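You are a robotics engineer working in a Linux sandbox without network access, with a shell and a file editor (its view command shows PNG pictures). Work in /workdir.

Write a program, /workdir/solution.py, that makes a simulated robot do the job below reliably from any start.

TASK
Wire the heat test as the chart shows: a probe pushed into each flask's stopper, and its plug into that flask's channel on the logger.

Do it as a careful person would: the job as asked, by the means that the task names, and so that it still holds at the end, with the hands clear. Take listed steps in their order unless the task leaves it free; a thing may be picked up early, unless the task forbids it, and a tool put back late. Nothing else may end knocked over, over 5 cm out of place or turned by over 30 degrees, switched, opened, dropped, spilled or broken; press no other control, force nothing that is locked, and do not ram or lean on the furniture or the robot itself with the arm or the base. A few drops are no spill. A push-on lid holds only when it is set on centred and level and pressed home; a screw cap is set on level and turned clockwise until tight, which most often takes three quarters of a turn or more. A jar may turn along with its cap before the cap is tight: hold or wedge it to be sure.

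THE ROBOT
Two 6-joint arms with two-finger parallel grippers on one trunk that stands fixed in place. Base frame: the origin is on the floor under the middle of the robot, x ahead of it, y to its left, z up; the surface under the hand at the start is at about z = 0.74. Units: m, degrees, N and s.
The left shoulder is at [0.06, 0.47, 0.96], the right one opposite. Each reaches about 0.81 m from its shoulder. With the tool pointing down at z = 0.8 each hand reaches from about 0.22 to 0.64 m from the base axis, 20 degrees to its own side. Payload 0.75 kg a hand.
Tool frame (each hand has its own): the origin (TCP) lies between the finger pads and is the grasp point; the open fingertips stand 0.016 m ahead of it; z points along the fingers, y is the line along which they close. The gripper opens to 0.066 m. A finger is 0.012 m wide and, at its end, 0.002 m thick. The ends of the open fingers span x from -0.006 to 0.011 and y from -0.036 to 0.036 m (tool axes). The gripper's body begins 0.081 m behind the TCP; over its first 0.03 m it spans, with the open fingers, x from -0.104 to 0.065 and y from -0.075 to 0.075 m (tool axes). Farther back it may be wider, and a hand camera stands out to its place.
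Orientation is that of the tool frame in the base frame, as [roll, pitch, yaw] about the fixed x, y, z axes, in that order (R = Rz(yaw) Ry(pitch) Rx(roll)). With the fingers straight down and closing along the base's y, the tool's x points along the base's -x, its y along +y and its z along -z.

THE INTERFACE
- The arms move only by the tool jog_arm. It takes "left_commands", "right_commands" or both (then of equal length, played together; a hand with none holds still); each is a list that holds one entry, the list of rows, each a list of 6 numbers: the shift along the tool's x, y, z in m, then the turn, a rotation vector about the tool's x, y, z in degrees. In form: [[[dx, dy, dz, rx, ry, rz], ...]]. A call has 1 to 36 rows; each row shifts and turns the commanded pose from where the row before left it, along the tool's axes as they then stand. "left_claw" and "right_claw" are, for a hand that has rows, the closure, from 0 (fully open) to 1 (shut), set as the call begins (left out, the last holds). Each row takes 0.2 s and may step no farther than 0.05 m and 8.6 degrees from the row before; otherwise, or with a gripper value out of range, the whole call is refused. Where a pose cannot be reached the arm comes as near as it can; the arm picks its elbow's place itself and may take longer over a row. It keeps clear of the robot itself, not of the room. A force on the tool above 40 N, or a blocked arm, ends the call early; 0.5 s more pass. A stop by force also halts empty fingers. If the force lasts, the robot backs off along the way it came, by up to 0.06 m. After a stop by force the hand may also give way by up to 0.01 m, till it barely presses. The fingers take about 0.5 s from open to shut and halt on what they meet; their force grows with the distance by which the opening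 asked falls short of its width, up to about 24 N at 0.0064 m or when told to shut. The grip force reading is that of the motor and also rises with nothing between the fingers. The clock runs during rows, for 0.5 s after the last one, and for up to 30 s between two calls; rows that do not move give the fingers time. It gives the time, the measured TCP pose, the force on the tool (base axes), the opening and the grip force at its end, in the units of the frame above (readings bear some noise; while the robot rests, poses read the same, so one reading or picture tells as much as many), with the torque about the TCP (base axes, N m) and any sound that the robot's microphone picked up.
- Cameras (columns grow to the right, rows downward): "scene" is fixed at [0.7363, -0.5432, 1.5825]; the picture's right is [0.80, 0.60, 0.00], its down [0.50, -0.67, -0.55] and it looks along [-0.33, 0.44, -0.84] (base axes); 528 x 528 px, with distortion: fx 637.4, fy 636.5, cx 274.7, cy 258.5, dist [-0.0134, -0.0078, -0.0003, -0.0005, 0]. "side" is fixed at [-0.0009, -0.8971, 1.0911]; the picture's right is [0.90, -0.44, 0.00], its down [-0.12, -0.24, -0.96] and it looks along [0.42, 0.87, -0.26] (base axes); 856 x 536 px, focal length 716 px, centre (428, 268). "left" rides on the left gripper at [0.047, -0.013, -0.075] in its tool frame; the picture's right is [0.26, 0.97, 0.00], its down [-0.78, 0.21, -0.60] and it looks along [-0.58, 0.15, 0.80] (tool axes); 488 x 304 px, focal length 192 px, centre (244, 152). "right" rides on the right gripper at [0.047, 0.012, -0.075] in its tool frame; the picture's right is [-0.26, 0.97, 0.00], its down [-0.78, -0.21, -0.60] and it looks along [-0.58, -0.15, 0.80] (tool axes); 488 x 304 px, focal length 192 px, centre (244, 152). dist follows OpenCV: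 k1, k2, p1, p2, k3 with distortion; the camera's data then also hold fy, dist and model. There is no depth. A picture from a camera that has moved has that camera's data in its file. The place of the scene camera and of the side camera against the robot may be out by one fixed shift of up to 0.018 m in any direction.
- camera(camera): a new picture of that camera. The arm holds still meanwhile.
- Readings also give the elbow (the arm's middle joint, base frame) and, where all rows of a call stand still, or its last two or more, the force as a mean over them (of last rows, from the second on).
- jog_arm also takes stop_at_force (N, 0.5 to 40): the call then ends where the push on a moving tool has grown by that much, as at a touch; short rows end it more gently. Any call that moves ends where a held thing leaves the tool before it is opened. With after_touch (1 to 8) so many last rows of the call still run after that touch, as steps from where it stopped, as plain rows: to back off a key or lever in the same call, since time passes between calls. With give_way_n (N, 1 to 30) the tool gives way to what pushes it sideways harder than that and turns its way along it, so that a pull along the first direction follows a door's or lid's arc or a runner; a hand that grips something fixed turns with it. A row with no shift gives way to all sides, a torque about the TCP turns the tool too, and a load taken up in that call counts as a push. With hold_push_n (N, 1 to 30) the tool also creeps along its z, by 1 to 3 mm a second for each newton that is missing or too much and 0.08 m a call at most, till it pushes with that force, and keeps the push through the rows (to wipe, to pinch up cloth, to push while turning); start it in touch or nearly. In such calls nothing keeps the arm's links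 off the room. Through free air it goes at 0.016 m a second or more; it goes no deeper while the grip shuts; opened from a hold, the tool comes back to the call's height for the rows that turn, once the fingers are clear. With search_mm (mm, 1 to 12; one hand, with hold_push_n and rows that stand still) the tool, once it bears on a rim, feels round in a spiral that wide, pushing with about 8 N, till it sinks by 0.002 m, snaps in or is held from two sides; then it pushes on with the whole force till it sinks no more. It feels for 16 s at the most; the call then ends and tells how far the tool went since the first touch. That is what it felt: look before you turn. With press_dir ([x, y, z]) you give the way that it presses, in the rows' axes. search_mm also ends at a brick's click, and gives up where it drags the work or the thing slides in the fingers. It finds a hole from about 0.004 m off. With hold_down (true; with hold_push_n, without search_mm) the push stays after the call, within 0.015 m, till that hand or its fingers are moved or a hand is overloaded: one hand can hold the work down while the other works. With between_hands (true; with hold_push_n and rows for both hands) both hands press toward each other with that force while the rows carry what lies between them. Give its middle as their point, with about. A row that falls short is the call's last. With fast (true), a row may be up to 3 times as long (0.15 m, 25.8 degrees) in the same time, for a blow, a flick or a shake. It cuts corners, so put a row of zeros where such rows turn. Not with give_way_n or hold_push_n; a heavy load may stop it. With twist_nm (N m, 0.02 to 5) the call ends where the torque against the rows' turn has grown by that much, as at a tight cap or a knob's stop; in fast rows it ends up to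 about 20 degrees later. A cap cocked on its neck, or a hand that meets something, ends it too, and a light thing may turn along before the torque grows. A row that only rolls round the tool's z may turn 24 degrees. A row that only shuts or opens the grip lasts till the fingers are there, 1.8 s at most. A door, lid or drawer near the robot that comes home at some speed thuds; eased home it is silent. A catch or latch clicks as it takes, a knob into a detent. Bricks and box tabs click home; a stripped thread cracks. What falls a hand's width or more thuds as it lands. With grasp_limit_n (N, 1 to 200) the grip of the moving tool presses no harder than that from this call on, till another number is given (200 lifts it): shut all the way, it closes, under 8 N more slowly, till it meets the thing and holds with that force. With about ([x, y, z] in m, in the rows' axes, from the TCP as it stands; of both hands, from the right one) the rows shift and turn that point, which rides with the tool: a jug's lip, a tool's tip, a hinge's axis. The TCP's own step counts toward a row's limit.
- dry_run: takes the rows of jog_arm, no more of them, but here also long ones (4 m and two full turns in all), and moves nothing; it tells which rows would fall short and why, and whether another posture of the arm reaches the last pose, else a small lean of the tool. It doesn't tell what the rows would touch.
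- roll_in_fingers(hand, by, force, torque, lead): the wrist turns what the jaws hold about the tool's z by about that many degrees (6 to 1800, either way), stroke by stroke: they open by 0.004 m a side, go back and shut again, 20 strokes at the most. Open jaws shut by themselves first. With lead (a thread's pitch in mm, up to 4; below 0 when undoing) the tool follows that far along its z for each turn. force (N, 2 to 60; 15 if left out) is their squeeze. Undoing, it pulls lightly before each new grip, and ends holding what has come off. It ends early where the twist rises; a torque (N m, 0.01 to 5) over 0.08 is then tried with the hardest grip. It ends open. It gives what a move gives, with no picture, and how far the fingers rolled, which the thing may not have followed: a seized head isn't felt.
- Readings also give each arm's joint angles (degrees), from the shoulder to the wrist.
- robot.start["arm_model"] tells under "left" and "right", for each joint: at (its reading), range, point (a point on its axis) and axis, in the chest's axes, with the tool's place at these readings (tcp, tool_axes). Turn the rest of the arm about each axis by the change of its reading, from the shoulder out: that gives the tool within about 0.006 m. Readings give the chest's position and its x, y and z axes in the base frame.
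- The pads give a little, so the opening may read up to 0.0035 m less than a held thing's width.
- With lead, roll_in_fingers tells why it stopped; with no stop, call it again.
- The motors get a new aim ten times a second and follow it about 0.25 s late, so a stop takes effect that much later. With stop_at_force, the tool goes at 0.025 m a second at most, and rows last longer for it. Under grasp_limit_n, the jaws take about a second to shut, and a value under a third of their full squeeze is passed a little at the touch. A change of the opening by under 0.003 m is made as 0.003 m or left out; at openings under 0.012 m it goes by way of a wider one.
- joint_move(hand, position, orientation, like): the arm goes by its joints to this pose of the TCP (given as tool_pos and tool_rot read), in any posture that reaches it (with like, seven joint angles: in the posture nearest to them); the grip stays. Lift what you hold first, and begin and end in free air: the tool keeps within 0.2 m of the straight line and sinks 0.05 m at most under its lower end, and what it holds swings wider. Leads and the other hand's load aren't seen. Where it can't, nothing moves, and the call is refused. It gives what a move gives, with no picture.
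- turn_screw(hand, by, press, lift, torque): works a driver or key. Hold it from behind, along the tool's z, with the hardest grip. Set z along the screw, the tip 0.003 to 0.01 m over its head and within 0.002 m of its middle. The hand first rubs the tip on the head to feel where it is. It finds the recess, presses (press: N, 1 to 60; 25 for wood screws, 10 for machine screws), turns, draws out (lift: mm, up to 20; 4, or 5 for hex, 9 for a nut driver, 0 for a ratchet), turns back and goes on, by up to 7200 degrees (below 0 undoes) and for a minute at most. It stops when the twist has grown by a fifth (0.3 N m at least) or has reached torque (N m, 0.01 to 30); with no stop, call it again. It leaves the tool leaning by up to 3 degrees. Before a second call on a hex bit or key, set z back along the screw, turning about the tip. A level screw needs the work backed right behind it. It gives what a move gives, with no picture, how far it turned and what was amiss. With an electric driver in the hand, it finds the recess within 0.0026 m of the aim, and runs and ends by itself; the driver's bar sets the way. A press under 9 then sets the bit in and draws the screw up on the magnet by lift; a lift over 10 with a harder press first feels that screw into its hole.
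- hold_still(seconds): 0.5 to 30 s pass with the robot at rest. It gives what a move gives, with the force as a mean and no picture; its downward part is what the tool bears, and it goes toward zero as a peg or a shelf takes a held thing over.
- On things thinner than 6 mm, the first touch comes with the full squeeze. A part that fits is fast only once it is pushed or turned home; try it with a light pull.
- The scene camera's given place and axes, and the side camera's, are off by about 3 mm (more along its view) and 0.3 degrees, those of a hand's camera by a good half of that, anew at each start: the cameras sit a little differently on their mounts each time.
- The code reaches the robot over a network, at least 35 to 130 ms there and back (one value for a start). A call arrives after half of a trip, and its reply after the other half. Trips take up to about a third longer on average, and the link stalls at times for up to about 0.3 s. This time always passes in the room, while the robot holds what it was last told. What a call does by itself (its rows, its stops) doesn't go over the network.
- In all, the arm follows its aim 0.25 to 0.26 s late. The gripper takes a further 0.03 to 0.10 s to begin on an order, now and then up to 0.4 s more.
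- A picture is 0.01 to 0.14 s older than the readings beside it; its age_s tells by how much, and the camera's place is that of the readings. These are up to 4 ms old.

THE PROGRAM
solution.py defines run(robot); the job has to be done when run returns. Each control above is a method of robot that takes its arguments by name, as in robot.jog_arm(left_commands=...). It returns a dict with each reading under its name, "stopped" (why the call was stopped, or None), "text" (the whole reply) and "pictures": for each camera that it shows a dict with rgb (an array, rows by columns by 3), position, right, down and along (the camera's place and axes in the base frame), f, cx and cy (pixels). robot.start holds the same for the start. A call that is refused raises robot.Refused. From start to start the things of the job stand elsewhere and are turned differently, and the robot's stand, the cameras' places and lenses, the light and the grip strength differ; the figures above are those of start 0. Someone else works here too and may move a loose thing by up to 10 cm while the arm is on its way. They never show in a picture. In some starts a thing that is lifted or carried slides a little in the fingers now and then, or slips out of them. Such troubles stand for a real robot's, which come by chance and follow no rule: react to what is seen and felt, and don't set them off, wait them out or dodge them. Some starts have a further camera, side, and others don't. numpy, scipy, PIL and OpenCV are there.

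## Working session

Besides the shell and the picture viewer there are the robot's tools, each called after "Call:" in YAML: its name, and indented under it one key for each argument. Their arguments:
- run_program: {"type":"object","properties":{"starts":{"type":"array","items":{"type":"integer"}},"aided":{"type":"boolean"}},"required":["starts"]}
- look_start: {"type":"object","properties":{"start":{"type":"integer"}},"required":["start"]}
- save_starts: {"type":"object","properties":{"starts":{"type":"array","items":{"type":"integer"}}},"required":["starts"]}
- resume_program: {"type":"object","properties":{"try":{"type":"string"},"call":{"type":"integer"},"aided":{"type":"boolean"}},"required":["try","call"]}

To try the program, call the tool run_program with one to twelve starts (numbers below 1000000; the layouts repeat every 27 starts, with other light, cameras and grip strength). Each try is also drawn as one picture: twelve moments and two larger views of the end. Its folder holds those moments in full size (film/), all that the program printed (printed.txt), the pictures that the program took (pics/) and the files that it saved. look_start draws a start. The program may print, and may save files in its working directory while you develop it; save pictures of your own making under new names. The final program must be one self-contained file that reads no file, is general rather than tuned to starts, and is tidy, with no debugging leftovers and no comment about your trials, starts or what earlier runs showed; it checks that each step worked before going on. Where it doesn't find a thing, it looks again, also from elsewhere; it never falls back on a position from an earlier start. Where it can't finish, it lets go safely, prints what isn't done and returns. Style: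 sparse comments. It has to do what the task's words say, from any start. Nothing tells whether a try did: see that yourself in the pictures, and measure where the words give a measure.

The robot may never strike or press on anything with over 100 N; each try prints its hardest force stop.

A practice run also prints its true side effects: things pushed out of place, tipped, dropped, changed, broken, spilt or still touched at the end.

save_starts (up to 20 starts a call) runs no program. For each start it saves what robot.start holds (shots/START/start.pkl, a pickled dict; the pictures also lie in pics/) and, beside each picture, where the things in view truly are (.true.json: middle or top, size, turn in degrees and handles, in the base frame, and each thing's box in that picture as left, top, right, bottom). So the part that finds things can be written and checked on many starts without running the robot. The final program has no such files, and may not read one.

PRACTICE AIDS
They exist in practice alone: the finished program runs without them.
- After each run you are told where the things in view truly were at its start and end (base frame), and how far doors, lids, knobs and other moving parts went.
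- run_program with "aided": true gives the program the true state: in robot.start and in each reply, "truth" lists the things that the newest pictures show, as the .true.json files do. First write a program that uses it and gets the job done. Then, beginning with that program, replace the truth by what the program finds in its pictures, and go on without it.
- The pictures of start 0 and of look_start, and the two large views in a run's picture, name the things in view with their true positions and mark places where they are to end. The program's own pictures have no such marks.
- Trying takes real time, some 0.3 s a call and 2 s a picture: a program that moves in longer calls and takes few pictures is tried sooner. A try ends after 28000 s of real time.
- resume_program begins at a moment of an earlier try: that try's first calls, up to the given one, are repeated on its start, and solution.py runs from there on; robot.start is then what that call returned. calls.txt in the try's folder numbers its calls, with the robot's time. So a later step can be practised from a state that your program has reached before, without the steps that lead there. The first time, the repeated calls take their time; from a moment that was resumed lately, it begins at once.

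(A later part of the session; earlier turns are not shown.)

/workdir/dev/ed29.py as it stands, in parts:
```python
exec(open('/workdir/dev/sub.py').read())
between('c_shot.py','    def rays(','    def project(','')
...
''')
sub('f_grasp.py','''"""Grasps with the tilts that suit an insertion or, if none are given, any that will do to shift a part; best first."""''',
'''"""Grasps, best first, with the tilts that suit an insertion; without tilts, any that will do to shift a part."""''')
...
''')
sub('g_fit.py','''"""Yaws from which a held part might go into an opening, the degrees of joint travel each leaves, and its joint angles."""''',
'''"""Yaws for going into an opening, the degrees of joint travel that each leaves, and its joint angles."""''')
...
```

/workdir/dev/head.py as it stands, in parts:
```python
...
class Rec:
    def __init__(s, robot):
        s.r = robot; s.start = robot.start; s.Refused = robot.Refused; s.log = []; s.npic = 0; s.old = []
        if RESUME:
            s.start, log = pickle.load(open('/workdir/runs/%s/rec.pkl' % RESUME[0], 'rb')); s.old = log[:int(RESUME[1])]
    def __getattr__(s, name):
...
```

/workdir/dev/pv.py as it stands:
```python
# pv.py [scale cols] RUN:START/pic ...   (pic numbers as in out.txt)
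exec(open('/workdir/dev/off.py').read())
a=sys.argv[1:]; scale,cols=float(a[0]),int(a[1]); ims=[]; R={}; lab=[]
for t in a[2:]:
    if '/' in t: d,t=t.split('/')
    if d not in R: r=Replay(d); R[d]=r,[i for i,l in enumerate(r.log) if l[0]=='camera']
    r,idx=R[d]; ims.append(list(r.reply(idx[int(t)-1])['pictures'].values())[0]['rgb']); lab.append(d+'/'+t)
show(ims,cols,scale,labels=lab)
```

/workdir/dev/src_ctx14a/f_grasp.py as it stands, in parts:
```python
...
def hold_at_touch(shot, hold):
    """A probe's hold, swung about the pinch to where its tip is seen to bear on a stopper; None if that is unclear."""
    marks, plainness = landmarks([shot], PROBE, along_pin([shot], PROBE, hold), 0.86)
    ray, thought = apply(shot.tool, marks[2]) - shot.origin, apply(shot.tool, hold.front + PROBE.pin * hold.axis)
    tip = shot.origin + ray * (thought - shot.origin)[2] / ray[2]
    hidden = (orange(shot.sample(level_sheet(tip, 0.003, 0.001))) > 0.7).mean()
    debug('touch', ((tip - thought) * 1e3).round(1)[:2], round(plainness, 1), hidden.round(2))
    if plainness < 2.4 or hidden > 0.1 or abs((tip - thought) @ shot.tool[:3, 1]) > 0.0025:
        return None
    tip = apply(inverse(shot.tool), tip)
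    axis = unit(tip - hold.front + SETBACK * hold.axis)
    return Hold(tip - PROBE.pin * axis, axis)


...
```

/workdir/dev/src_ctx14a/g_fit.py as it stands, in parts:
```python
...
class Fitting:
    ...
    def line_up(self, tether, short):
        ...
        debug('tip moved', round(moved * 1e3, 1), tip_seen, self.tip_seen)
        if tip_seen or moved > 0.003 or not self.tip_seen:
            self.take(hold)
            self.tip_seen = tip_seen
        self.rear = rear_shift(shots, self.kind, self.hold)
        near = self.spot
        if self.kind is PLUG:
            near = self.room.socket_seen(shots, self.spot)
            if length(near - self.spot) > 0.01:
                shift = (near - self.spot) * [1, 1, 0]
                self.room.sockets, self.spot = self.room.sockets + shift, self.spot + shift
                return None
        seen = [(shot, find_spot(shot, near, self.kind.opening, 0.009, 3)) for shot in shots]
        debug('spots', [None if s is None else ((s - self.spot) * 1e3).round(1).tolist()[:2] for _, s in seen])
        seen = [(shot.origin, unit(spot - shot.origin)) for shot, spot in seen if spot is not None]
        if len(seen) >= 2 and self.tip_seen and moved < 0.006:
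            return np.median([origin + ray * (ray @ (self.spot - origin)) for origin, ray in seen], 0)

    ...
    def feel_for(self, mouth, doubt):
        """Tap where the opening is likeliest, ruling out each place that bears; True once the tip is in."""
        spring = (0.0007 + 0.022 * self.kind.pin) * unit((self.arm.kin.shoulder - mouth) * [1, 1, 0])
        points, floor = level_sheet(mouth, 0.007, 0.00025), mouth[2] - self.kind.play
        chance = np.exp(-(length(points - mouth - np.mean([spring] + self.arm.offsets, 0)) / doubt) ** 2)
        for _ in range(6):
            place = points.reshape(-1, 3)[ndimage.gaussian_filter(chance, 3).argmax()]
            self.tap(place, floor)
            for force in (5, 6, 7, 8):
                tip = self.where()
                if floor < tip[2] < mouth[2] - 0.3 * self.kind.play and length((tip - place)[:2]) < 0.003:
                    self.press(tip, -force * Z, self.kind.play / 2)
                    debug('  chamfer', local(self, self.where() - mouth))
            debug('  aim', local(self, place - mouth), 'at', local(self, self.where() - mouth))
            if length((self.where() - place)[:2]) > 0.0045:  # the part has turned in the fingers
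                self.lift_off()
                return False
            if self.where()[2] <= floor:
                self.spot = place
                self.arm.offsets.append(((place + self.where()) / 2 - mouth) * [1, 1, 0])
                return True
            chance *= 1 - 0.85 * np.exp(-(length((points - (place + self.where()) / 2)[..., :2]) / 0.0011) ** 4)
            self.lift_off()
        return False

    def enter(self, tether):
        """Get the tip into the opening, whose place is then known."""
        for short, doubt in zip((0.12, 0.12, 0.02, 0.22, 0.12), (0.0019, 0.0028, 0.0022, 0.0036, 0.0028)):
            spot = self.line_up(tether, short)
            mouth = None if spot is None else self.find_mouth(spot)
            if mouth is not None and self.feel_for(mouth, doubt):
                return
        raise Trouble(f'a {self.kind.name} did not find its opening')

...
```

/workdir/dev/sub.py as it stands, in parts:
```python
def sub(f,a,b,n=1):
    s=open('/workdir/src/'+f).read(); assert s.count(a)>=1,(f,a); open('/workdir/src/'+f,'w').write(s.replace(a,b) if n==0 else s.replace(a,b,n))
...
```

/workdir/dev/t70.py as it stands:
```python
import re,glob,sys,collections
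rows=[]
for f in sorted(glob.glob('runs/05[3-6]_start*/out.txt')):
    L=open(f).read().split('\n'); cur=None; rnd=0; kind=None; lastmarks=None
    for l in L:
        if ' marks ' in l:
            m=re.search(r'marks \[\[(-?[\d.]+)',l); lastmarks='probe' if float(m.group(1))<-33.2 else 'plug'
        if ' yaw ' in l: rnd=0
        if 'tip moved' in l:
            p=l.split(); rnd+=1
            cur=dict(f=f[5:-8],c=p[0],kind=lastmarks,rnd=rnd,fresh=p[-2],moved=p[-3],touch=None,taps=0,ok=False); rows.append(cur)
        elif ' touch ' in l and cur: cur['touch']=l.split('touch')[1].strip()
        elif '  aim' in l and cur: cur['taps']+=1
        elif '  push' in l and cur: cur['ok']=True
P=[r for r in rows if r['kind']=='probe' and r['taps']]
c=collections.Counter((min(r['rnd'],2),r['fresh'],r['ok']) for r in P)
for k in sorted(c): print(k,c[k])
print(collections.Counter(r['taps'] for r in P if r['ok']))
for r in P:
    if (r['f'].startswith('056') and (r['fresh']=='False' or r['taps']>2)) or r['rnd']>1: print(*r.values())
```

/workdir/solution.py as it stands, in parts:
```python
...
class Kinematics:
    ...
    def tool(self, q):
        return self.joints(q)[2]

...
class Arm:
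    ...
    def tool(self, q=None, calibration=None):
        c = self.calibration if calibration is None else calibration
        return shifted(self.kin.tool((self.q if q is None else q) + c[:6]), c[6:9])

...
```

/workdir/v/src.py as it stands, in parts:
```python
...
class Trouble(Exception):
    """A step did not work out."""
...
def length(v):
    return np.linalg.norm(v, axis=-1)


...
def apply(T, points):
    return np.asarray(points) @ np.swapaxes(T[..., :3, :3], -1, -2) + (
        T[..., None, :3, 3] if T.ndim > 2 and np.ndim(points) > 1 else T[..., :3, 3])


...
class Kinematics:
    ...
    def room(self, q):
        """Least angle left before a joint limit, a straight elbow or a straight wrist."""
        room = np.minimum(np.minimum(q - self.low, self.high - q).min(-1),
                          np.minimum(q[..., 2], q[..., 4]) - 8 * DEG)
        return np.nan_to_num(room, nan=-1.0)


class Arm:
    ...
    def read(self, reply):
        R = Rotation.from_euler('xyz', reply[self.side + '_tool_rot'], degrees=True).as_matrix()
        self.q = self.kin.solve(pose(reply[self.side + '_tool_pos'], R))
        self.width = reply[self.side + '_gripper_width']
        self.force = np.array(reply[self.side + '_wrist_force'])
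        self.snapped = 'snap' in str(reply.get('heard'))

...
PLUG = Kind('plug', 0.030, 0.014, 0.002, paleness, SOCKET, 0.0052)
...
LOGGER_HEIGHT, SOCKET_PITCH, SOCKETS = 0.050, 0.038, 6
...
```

```bash
cd /workdir; cat src/e_room.py; grep -h "logger has moved\|logger was not" runs/05[0-6]_start*/out.txt | wc -l;  grep "logger has moved\|logger was not" runs/0[45]*_start*/out.txt | cut -c1-140
```

```text
def box_points(low, high, step=0.014):
    """Points on the faces of a box."""
    axes = [np.linspace(a, b, max(2, int((b - a) / step) + 2)) for a, b in zip(low, high)]
    points = np.stack(np.meshgrid(*axes), -1).reshape(-1, 3)
    return points[((points == low) | (points == high)).any(1)]


BODY = np.vstack([box_points((-0.032, -0.076, -0.111), (0.037, 0.076, -0.080), 0.02),
                  box_points((-0.106, -0.022, -0.138), (-0.050, 0.022, -0.094), 0.025),
                  box_points((0.036, -0.026, -0.090), (0.064, 0.026, -0.062), 0.03),
                  box_points((-0.040, -0.040, -0.235), (0.040, 0.040, -0.120), 0.05)])


def finger_points(width):
    return np.array([(0.002 + x * (0.006 + min(0.36 * d, 0.022)), y * (width / 2 + thick), 0.016 - d)
                     for d in (0, 0.005, 0.012, 0.022, 0.035, 0.05, 0.065, 0.08) for x in (-1, 0, 1) for y in (-1, 1)
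                     for thick in (0, 0.002 + min(0.5 * d, 0.036))])


def post_distance(points, top, radius):
    return np.maximum(length(points[..., :2] - top[:2]) - radius, points[..., 2] - top[2])


def rod_distance(points, a, b, radius):
    t = np.clip((points - a) @ (b - a) / ((b - a) @ (b - a)), 0, 1)
    return length(points - a - t[..., None] * (b - a)) - radius


def parked(arm):
    return pose([0.30, 0.42 * arm.sign, 1.08], aimed(0, 0))


class Room:
    """What the hands have to keep clear of."""
    DECK_FRONT, DECK_TOP = 0.18, 0.835

    def __init__(self, arms):
        self.arms = arms
        self.table = 0.74
        self.holes = []
        self.sockets = self.marks = self.chart = None
        self.standing = []
        self.clutter = np.zeros((0, 3))
        self.views = {}

    def other(self, arm):
        return self.arms[arm is self.arms[0]]

    def logger_frame(self):
        """At the middle of the sockets; x leads away from the robot."""
        left = unit((self.sockets[0] - self.sockets[-1]) * [1, 1, 0])
        return pose(self.sockets.mean(0), np.c_[np.cross(left, Z), left, Z])

    def opening(self, kind, index):
        return (self.sockets if kind is PLUG else self.holes)[index]

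    def socket_seen(self, shots, spot):
        """Where close, slanting pictures show a socket that was at a spot."""
        rises = np.outer([0, -0.003, 0.003], Z)
        found = [match_logger(shots, shifted(self.logger_frame(), rise), self.marks, 0.2, 10) for rise in rises]
        best = np.argmax([score for score, _ in found])
        score, motion = found[best]
        if score < 0.28 or length(apply(motion, spot) - spot) > SOCKET_PITCH / 2:
            raise Trouble('the logger has moved')
        return apply(motion, spot) + rises[best]

    def logger_distance(self, points):
        local = apply(inverse(self.logger_frame()), points)
        return (abs(local - LOGGER_MIDDLE + LOGGER_HEIGHT * Z) - LOGGER_HALF).max(-1)

    def covers_lead(self, plug):
        """Whether the logger stands on the lead that runs back from a plug."""
        return self.logger_distance(plug.centre - np.linspace(0, 0.2, 11)[:, None] * plug.axis).min() < -0.012

    def distance(self, points):
        """From points to the nearest thing that stands on the table or belongs to the robot's stand."""
        gaps = [np.maximum(points[..., 0] - self.DECK_FRONT, points[..., 2] - self.DECK_TOP)]
        gaps += [post_distance(points, arm.kin.shoulder + 0.04 * Z, 0.085) for arm in self.arms]
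        for hole in self.holes:
            gaps += [post_distance(points, hole, STOPPER_RADIUS),
                     post_distance(points, hole - 0.016 * Z, FLASK_RADIUS + 0.003)]
        gaps += [post_distance(points, self.opening(kind, index) + (kind.body + BOOT) * Z, RADIUS)
                 for kind, index in self.standing]
        if self.sockets is not None:
            gaps.append(self.logger_distance(points))
        if self.chart is not None:
            foot, normal = self.chart
            gaps.append(np.maximum((points - foot) @ normal, points[..., 2] - foot[2] - 0.28))
        return np.min(gaps, 0)

    def in_sight(self, origin, points):
        """Whether nothing known stands between a camera and these points."""
        lines = points[..., None, :] + np.linspace(0.08, 0.85, 14)[:, None] * (origin - points)[..., None, :]
        return (self.distance(lines) > 0.004).all(-1)

    def clearance(self, arm, q, width, load=None, alone=False):
        """The least gap around the arm, its hand and its load for each row of joint angles."""
        elbow, wrist, tool = arm.kin.joints(q + arm.calibration[:6])
        fingers = finger_points(width) if load is None else np.vstack([finger_points(width), load])
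        body = apply(tool, BODY)
        points = np.concatenate([body, apply(tool, fingers)], 1)
        forearm = np.linspace(elbow, wrist, 6, axis=1)
        gaps = [self.distance(points).min(1), self.distance(forearm).min(1) - 0.04,
                body[..., 2].min(1) - self.table, points[..., 2].min(1) - self.table + 0.008]
        if not alone:
            other = self.other(arm)
            elbow, wrist, tool = other.kin.joints(other.q)
            both = np.concatenate([body[:, ::3], forearm], 1)
            gaps += [rod_distance(both, elbow, wrist, 0.08).min(1), rod_distance(both, wrist, tool[:3, 3], 0.11).min(1)]
        return np.min(gaps, 0)

    def passable(self, arm, stops, load, alone):
        """Whether a path through these joint angles stays clear, with more margin away from its ends."""
        q = np.vstack([np.linspace(a, b, 2 + int(abs(b - a).max() / (2.5 * DEG))) for a, b in zip(stops, stops[1:])])
        gap = self.clearance(arm, q, arm.width, load, alone)
        gone = np.r_[0, np.cumsum(length(np.diff(arm.kin.tool(q)[:, :3, 3], axis=0)))]
        ends = np.minimum(gap[0] + 0.25 * np.maximum(gone - 0.1, 0),
                          gap[-1] + 0.25 * np.maximum(gone[-1] - gone - 0.1, 0))
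        return (gap > np.minimum(0.022, 0.75 * ends - 0.002)).all()

    def route(self, arm, T, load=None, tether=None, alone=False):
        """Joint angles that lead over or around what is in the way, or None; tether is a place to stay near."""
        goal = arm.solve(T)

        def detours(T):
            found = [(0, [])]
            for up in (0.04, 0.09, 0.15, 0.22, 0.3):
                for inward in (0, 0.4, 0.8):
                    p = T[:3, 3] + up * Z + inward * ([0.33, 0.3 * arm.sign, 0] - T[:3, 3] * [1, 1, 0])
                    if tether is not None:
                        slack = max(0.47, length(T[:3, 3] - tether) - 0.3 * up)
                        p = tether + unit(p - tether) * min(length(p - tether), slack)
                    q = arm.solve(pose(p, T[:3, :3]))
                    if arm.kin.room(q) > 2 * DEG and p[2] < 1.16:
                        found.append((length(p - T[:3, 3]), [q]))
            return found

        if arm.kin.room(goal) > 0:
            routes = [(a + b, out + back + [goal]) for a, out in detours(arm.tool()) for b, back in detours(T)]
            for _, stops in sorted(routes, key=lambda route: route[0]):
                if self.passable(arm, [arm.q] + stops, load, alone):
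                    return stops

    def travel(self, arm, T, load=None, tether=None):
        """Carry the hand to a pose, if need be after moving the other hand aside or going back the way it came."""
        other, stops = self.other(arm), self.route(arm, T, load, tether)
        if not stops and not other.holds():
            self.follow(other, self.route(other, parked(other)) or [], 0.035)
            stops = self.route(arm, T, load, tether)
        while not stops and arm.trail and self.clearance(arm, arm.q[None], arm.width, load) < 0.03:
            arm.move(arm.trail.pop(), 0.02)
            stops = self.route(arm, T, load, tether)
        if not stops:
            raise Trouble(f'no free way for the {arm.side} hand')
        self.follow(arm, stops, 0.035 if load is None else 0.022)

    def follow(self, arm, stops, step):
        arm.trail = [arm.q]
        for q in stops:
            arm.move(q, step)
            arm.trail.append(q)

    def rise(self, arm):
        """Lift low fingers straight up, out of any loop of lead that they have dipped into."""
        height = arm.tool()[2, 3] - self.table
        for goal in (0.15, 0.11, 0.06):
            q = arm.solve(backed_off(arm.tool(), goal - height))
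            if height < goal - 0.02 and arm.kin.room(q) > 0:
                if goal < 0.1 or self.passable(arm, [arm.q, q], None, False):
                    return arm.move(q, 0.015)

    def park(self, arm):
        self.travel(arm, parked(arm))

    def viewpoint(self, arm, points, used):
        """The hand pose, away from the used ones, that shows most of these points on the table; and which it shows."""
        if arm not in self.views:
            x, y, z, yaw, tilt = (v.ravel() for v in np.meshgrid(
                np.arange(0.26, 0.62, 0.07), np.arange(-0.05, 0.56, 0.075), (0.22, 0.28, 0.34),
                np.radians([-90, -45, 0, 45, 90]), np.radians([-35, -15, 10])))
            T = pose(np.c_[x, arm.sign * y, self.table + z], aimed(yaw, tilt))
            T = T[arm.kin.room(arm.solve(T)) > 10 * DEG]
            self.views[arm] = T[self.clearance(arm, arm.solve(T), arm.OPENING, alone=True) > 0.05]
        T = self.views[arm]
        cameras = T @ arm.eye()
        sights = cameras[:, None, :3, 3] - points
        shows = (length(sights) < 0.43) & (unit(sights)[..., 2] > 0.7)
        for corner in 0.036 * heading(np.arange(4) * np.pi / 2):
            local = apply(inverse(cameras), points + corner)
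            shows &= arm.lens.free(arm.lens.centre + arm.lens.f * local[..., :2] / np.maximum(local[..., 2:], 1e-3))
        view, point = np.nonzero(shows)
        shows[view, point] = self.in_sight(cameras[view, :3, 3], points[point])
        worth = (shows * (1 + 0.1 / length(sights))).sum(1) - 0.2 * abs(arm.solve(T) - arm.q).max(1)
        best = np.argsort(-worth)[:200]
        gap = self.clearance(arm, arm.solve(T[best]), arm.OPENING, alone=not self.other(arm).holds())
        worth[best] += 100 * (gap > 0.03)
        for earlier in used:
            worth[length(cameras[:, :3, 3] - earlier) < 0.07] = -np.inf
        return T[worth.argmax()], shows[worth.argmax()]

    def look_at(self, arm, points, used):
        """A picture of some of these points from a new side, or None; and the points that it does not show."""
        T, shown = self.viewpoint(arm, points, used)
        if not shown.any():
            return None, points[:0]
        if arm.width < arm.OPENING - 0.005:
            arm.jaws(arm.OPENING)
        self.travel(arm, T)
        shot = arm.shoot()
        used.append(shot.origin)
        return shot, points[~shown]

    def follow_logger(self, arm):
        """Bring the logger's place up to date."""
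        shots, used = [], []
        for spread in (1, 1, 2, 2, 3, 3):
            points = level_sheet(LOGGER_MIDDLE, spread * LOGGER_HALF[:2], 0.03).reshape(-1, 3)
            shot, _ = self.look_at(arm, apply(self.logger_frame(), points), used)
            if not shot:
                continue
            shots.append(shot)
            half, swing = (0.4, 120) if spread > 1 else (0.26, 40)
            score, motion = match_logger(shots, self.logger_frame(), self.marks, half, swing)
            if score > 0.3:
                moved = apply(motion, self.sockets)
                if length(moved - self.sockets).max() > 0.005:
                    self.sockets = moved
                return
        raise Trouble('the logger was not found')
9
runs/041_start86/out.txt:[c338 p80] Trying again with the plug for socket 2: the logger has moved.
runs/041_start86/out.txt:[c873 p162] Trying again with the plug for socket 6: the logger has moved.
runs/043_start113/out.txt:[c163 p49] Trying again with the plug for socket 1: the logger has moved.
runs/043_start113/out.txt:[c198 p57] Trying again with the plug for socket 1: the logger was not found.
runs/043_start113/out.txt:[c212 p64] Trying again with the plug for socket 1: the logger was not found.
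runs/043_start113/out.txt:[c226 p71] Trying again with the plug for socket 1: the logger was not found.
runs/043_start113/out.txt:[c240 p78] Trying again with the plug for socket 1: the logger was not found.
runs/051_start140/out.txt:[c856 p160] Trying again with the plug for socket 6: the logger has moved.
runs/051_start140/out.txt:[c918 p172] Trying again with the plug for socket 6: the logger has moved.
runs/051_start140/out.txt:[c993 p185] Trying again with the plug for socket 6: the logger has moved.
runs/051_start140/out.txt:[c1067 p198] Trying again with the plug for socket 6: the logger has moved.
runs/054_start246/out.txt:[c452 p100] Trying again with the plug for socket 3: the logger has moved.
runs/054_start246/out.txt:[c827 p161] Trying again with the plug for socket 6: the logger has moved.
runs/055_start255/out.txt:[c113 p39] Trying again with the plug for socket 1: the logger has moved.
runs/055_start261/out.txt:[c142 p44] Trying again with the plug for socket 1: the logger has moved.
runs/056_start261/out.txt:[c149 p44] Trying again with the plug for socket 1: the logger has moved.
```

```bash
cd /workdir; python3 dev/pv.py 1 3 56:261/35 39 42 43 44 45 46 47 48; ls runs/056_start261/ runs/056_start261/film 2>/dev/null | head -30
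```

```text
runs/056_start261/:
calls.txt
film
film.png
out.txt
pics
printed.txt
rec.pkl
solution.py

runs/056_start261/film:
00_0s.png
01_49s.png
02_133s.png
03_210s.png
04_334s.png
05_517s.png
06_831s.png
07_1029s.png
08_1270s.png
09_1570s.png
10_1934s.png
11_2313s.png
```

View /workdir/v/a.png

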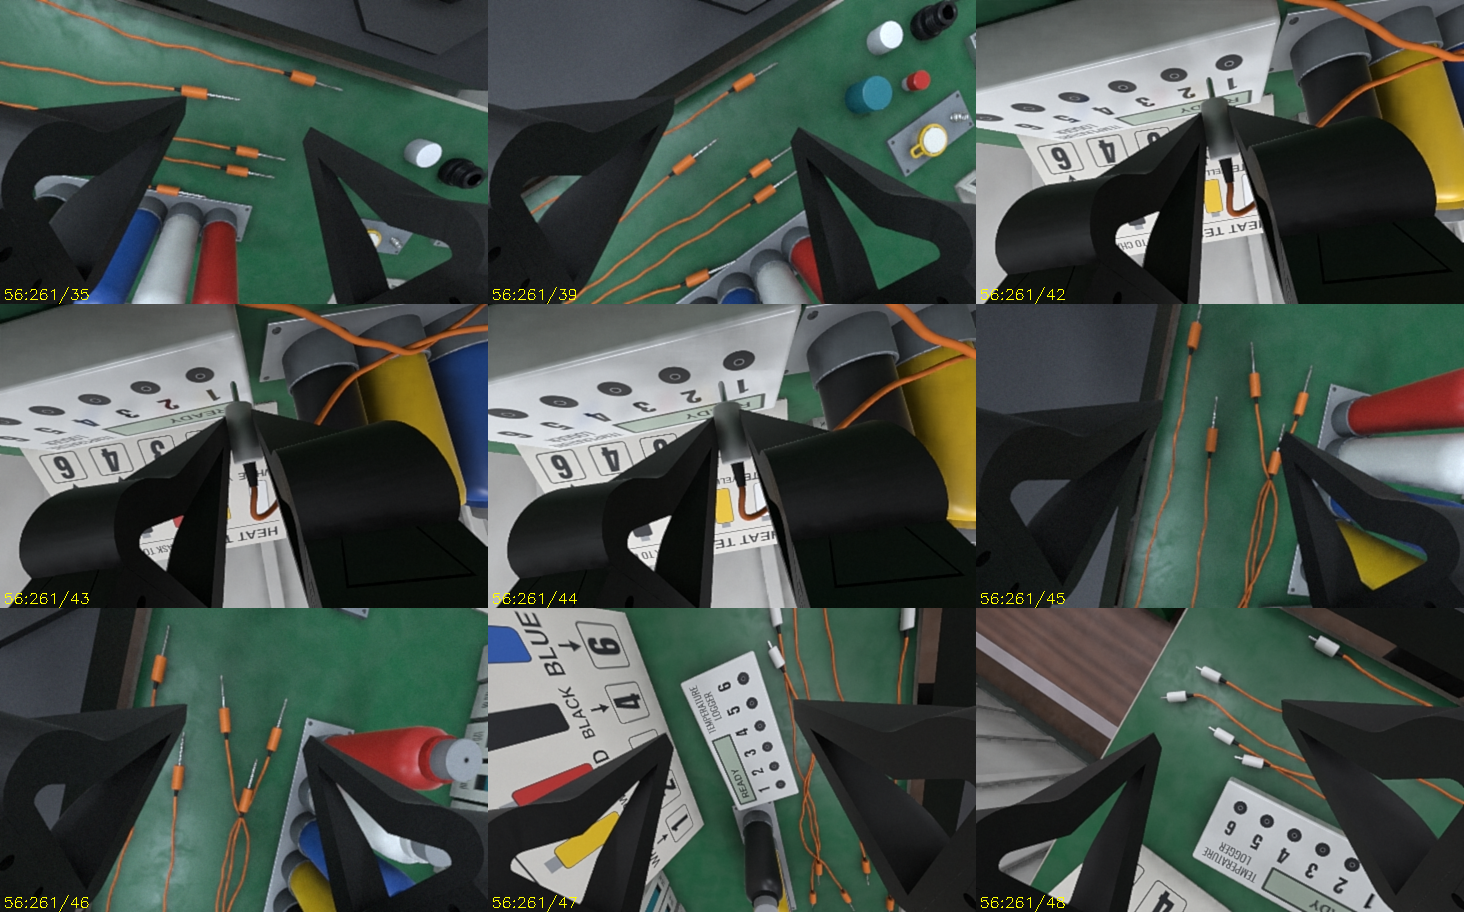

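```bash
cd /workdir; for r in 054_start246 055_start255 055_start261 051_start140 041_start86; do echo == $r; grep -n "logger" runs/$r/out.txt | grep -B3 -A1 "has moved" | cut -c1-110; done; grep -n "def match_logger" -A32 src/d_find.py; grep -n "SOCKET_PITCH" src/*.py | head -3
```

```text
== 054_start246
250:[c452 p100] logger 0.18 [-44.  52.] -10
251:[c452 p100] logger 0.22 [-60.  58.] -10
252:[c452 p100] logger 0.21 [-40.  50.] -10
253:[c452 p100] Trying again with the plug for socket 3: the logger has moved.
259:[c476 p103] logger 0.71 [-68.  56.] -12
--
475:[c827 p161] logger 0.17 [-58.  32.] -2
476:[c827 p161] logger 0.16 [-50.  38.] 0
477:[c827 p161] logger 0.17 [-50.  28.] 0
478:[c827 p161] Trying again with the plug for socket 6: the logger has moved.
482:[c849 p164] logger 0.63 [-84.  72.] 4
== 055_start255
48:[c113 p39] logger 0.59 [12.  6.] -8
49:[c113 p39] logger 0.46 [18.  2.] -6
50:[c113 p39] logger 0.42 [ 4. 10.] -8
51:[c113 p39] Trying again with the plug for socket 1: the logger has moved.
55:[c137 p42] logger 0.81 [12.  6.] -8
== 055_start261
62:[c142 p44] logger 0.66 [-14.  -4.] 8
63:[c142 p44] logger 0.56 [-8. -8.] 6
64:[c142 p44] logger 0.36 [-22.   0.] 6
65:[c142 p44] Trying again with the plug for socket 1: the logger has moved.
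69:[c173 p50] logger 0.86 [-12.  -6.] 6
== 051_start140
472:[c856 p160] logger 0.1 [-2. -8.] -10
473:[c856 p160] logger 0.09 [-6. 10.] 6
474:[c856 p160] logger 0.11 [-10. -14.] -8
475:[c856 p160] Trying again with the plug for socket 6: the logger has moved.
479:[c878 p162] logger 0.67 [-32.  -4.] -30
511:[c918 p172] logger 0.07 [10. 12.] -2
512:[c918 p172] logger 0.06 [-40. -28.] -2
513:[c918 p172] logger 0.06 [-14.  12.] -10
514:[c918 p172] Trying again with the plug for socket 6: the logger has moved.
520:[c949 p175] logger 0.72 [-22. -28.] 16
554:[c993 p185] logger 0.13 [-60.  44.] -10
555:[c993 p185] logger 0.17 [-60.  48.] -10
556:[c993 p185] logger 0.11 [-6.  2.] -10
557:[c993 p185] Trying again with the plug for socket 6: the logger has moved.
561:[c1018 p188] logger 0.66 [-44.  24.] -24
599:[c1067 p198] logger 0.2 [-40.  36.] -10
600:[c1067 p198] logger 0.19 [-40.  42.] -10
601:[c1067 p198] logger 0.17 [-42.  28.] -10
602:[c1067 p198] Trying again with the plug for socket 6: the logger has moved.
606:[c1090 p201] logger 0.73 [-30.  28.] -16
== 041_start86
174:[c338 p80] logger 0.11 [ 6. 16.] -4
175:[c338 p80] logger 0.12 [-10.   2.] 2
176:[c338 p80] logger 0.11 [ 48. -42.] 6
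177:[c338 p80] Trying again with the plug for socket 2: the logger has moved.
181:[c360 p82] logger 0.13 [-66.  20.] 24
--
492:[c873 p162] logger 0.36 [-14.   4.] -10
493:[c873 p162] logger 0.31 [-12.   8.] -10
494:[c873 p162] logger 0.33 [-16.  -2.] -10
495:[c873 p162] Trying again with the plug for socket 6: the logger has moved.
499:[c896 p165] logger 0.67 [-14.   4.] -8
252:def match_logger(shots, frame, marks, half, swing):
253-    """How well these pictures show the logger's marks near a frame, and the motion that takes it there."""
254-    image, seen = top_marks(shots, frame, half)
255-    offsets = level_sheet(np.zeros(3), len(marks) * 0.001, 0.002)
256-    side = len(image) - len(marks) + 1
257-    shifts = sheet(-0.002 * (side // 2) * (X + Y), X, Y, [0.002 * side - 0.001] * 2, 0.002)
258-    best, motion = -1.0, None
259-    for angle in np.radians(np.arange(-swing, swing + 1, 2)):
260-        back = offsets @ turn(Z, angle)
261-        mask = (abs(back) < LOGGER_HALF + 0.004).all(-1).astype(np.float32)
262-        turned = mask * ndimage.map_coordinates(marks, np.moveaxis(back - offsets[0, 0], -1, 0)[:2] / 0.002, order=1)
263-        both, own, other = (cv2.matchTemplate(a, b, cv2.TM_CCORR)
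264-                            for a, b in ((image, turned), (seen, turned ** 2), (image ** 2, mask)))
265-        floor = 0.1 * (turned ** 2).sum()
266-        # The sockets repeat, so a match that is a socket away has to be plainly better.
267-        score = both / np.sqrt((own + floor) * (other + floor)) - 0.05 * (length(shifts) > SOCKET_PITCH / 2)
268-        if score.max() > best:
269-            shift = shifts.reshape(-1, 3)[score.argmax()]
270-            best, motion = score.max(), pose(LOGGER_MIDDLE + shift, turn(Z, angle)) @ pose(-LOGGER_MIDDLE)
271-    debug('logger', round(best, 2), ((apply(motion, LOGGER_MIDDLE) - LOGGER_MIDDLE)[:2] * 1e3).round(), round(rotation_vector(motion[:3, :3])[2] / DEG))
272-    return best, frame @ motion @ inverse(frame)
273-
274-
275-def longest_row(spots, pitch):
276-    """The most spots that stand in a straight line, one pitch apart."""
277-    rows = [[]]
278-    for a, b in combinations(spots, 2):
279-        gaps, row = KDTree(spots).query(a + np.outer(np.arange(round(length(b - a) / pitch) + 1), pitch * unit(b - a)))
280-        rows += [spots[row]] * bool(gaps.max() < 0.009)
281-    return max(rows, key=len)
282-
283-
284-def find_flasks(shots, centre, half):
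src/d_find.py:33:LOGGER_HEIGHT, SOCKET_PITCH, SOCKETS = 0.050, 0.038, 6
src/d_find.py:229:    along = (np.arange(SOCKETS) - (SOCKETS - 1) / 2) * SOCKET_PITCH
src/d_find.py:267:        score = both / np.sqrt((own + floor) * (other + floor)) - 0.05 * (length(shifts) > SOCKET_PITCH / 2)
```

```bash
cd /workdir; python3 - <<'E'
exec(open('/workdir/dev/sub.py').read())
sub('e_room.py','''        if score < 0.28 or length(apply(motion, spot) - spot) > SOCKET_PITCH / 2:
            raise Trouble('the logger has moved')
        return''','''        shift = length(apply(motion, spot) - spot)
        if score < (0.28 if shift < SOCKET_PITCH / 2 else 0.5) or shift > 0.035:
            raise Trouble('the logger has moved')
        if shift > 0.01:
            self.sockets = apply(motion, self.sockets)
        return''')
sub('g_fit.py','''            if length(near - self.spot) > 0.01:
                shift = (near - self.spot) * [1, 1, 0]
                self.room.sockets, self.spot = self.room.sockets + shift, self.spot + shift
                return None''','''            if length((near - self.spot)[:2]) > 0.01:
                self.spot = np.r_[near[:2], self.spot[2]]
                return None''')
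sub('g_fit.py','''        for _ in range(6):
            place = points''','''        for _ in range(6 if self.kind is PLUG else 4):
            place = points''')
sub('g_fit.py','''            if mouth is not None and self.feel_for(mouth, doubt):
                return
''','''            if mouth is not None:
                if self.feel_for(mouth, doubt):
                    return
                self.tip_seen = False  # taps that miss turn the part in the fingers
''')
E
python3 - <<'E'
import re,glob,collections
exec(open('/workdir/dev/t70.py').read().split("P=[")[0].replace("runs/","/workdir/runs/"))
P=[r for r in rows if r['kind']=='plug' and r['taps']]
print(collections.Counter((min(r['rnd'],2),r['fresh'],r['ok']) for r in P)); print(collections.Counter(r['taps'] for r in P if r['ok']))
E
grep -h " touch " runs/056_start*/out.txt | awk '{$1=$2=$3="";print}' | tr -d '[]' | awk '{if ($3>=2.4 && ($2>1.5||$2<-1.5)) print}'; cat dev/t63.py | head -40
```

```text
Counter({(1, 'True', True): 172, (2, 'True', True): 6, (1, 'True', False): 4, (2, 'True', False): 1})
Counter({1: 150, 2: 16, 3: 5, 4: 4, 5: 2, 6: 1})
   -4.2 -2.8 2.6 0.0
   0.5 6.  3.5 0.03
   -5.6 -2.6 4.4 0.0
   3.1 6.9 5.6 0.0
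exec(open('/workdir/dev/off.py').read())
debug=lambda *a:None
class A:
    def __init__(s,e): s.e=e
    def eye(s): return s.e
def shot_of(w):
    s=Shot.__new__(Shot); s.arm=A(w['eye']); s.width=w['width']; s.rgb=w['rgb'].astype('float32'); s.f=w['f']; s.centre=w['centre']; s.tool=w['tool']; s.pose=w['pose']; s.origin=s.pose[:3,3]; return s
W=[w for f in sorted(glob.glob('/workdir/dev/touch2_*.pkl')) for w in pickle.load(open(f,'rb'))]
def crop(w,s,tip,marks,S=3,h=26):
    c=s.project(tip); x0,y0=int(c[0])-h,max(int(c[1])-h,0)
    im=cv2.resize(w['rgb'][y0:y0+2*h,x0:x0+2*h],None,fx=S,fy=S,interpolation=cv2.INTER_CUBIC)
    for m,col in marks:
        if m is None: continue
        p=((s.project(m)-[x0,y0]+0.5)*S).astype(int)
        cv2.line(im,(p[0]-22,p[1]),(p[0]-11,p[1]),col,1); cv2.line(im,(p[0]+11,p[1]),(p[0]+22,p[1]),col,1); cv2.line(im,(p[0],p[1]-22),(p[0],p[1]-11),col,1)
    return im
if __name__=='__main__' and len(sys.argv)>1 and sys.argv[1]=='old':
    ims=[];lab=[]
    for k,w in enumerate(W):
        s=shot_of(w); hold=w['hold']; tip=apply(s.tool,hold.front+0.05*hold.axis)
        try: marks,pl=landmarks([s],PROBE,along_pin([s],PROBE,hold)); m=apply(s.tool,marks[2])
        except Trouble: m,pl=None,0
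        ims.append(crop(w,s,tip,[(tip,(255,0,255)),(m,(255,255,0))])); lab.append('%d %.1f t%d'%(k,pl,len(w['taps'])))
    show(ims[:63],9,1,labels=lab[:63]); show(ims[63:],9,1,name='b',labels=lab[63:])
```

```bash
cd /workdir; python3 - <<'E'
exec(open('/workdir/dev/sub.py').read())
sub('f_grasp.py','shot.tool[:3, 1]) > 0.0025:','shot.tool[:3, 1]) > 0.0035:')
E
rm -rf dev/src_ctx15a; cp -r src dev/src_ctx15a; python3 build.py final; cp solution.py /tmp/final_a.py; wc -l solution.py; awk 'length>120' solution.py | wc -l; grep -n "debug\|open(" solution.py; python3 build.py dev -; python3 -c "import ast;ast.parse(open('solution.py').read())"
```

```text
2012 solution.py
0
```

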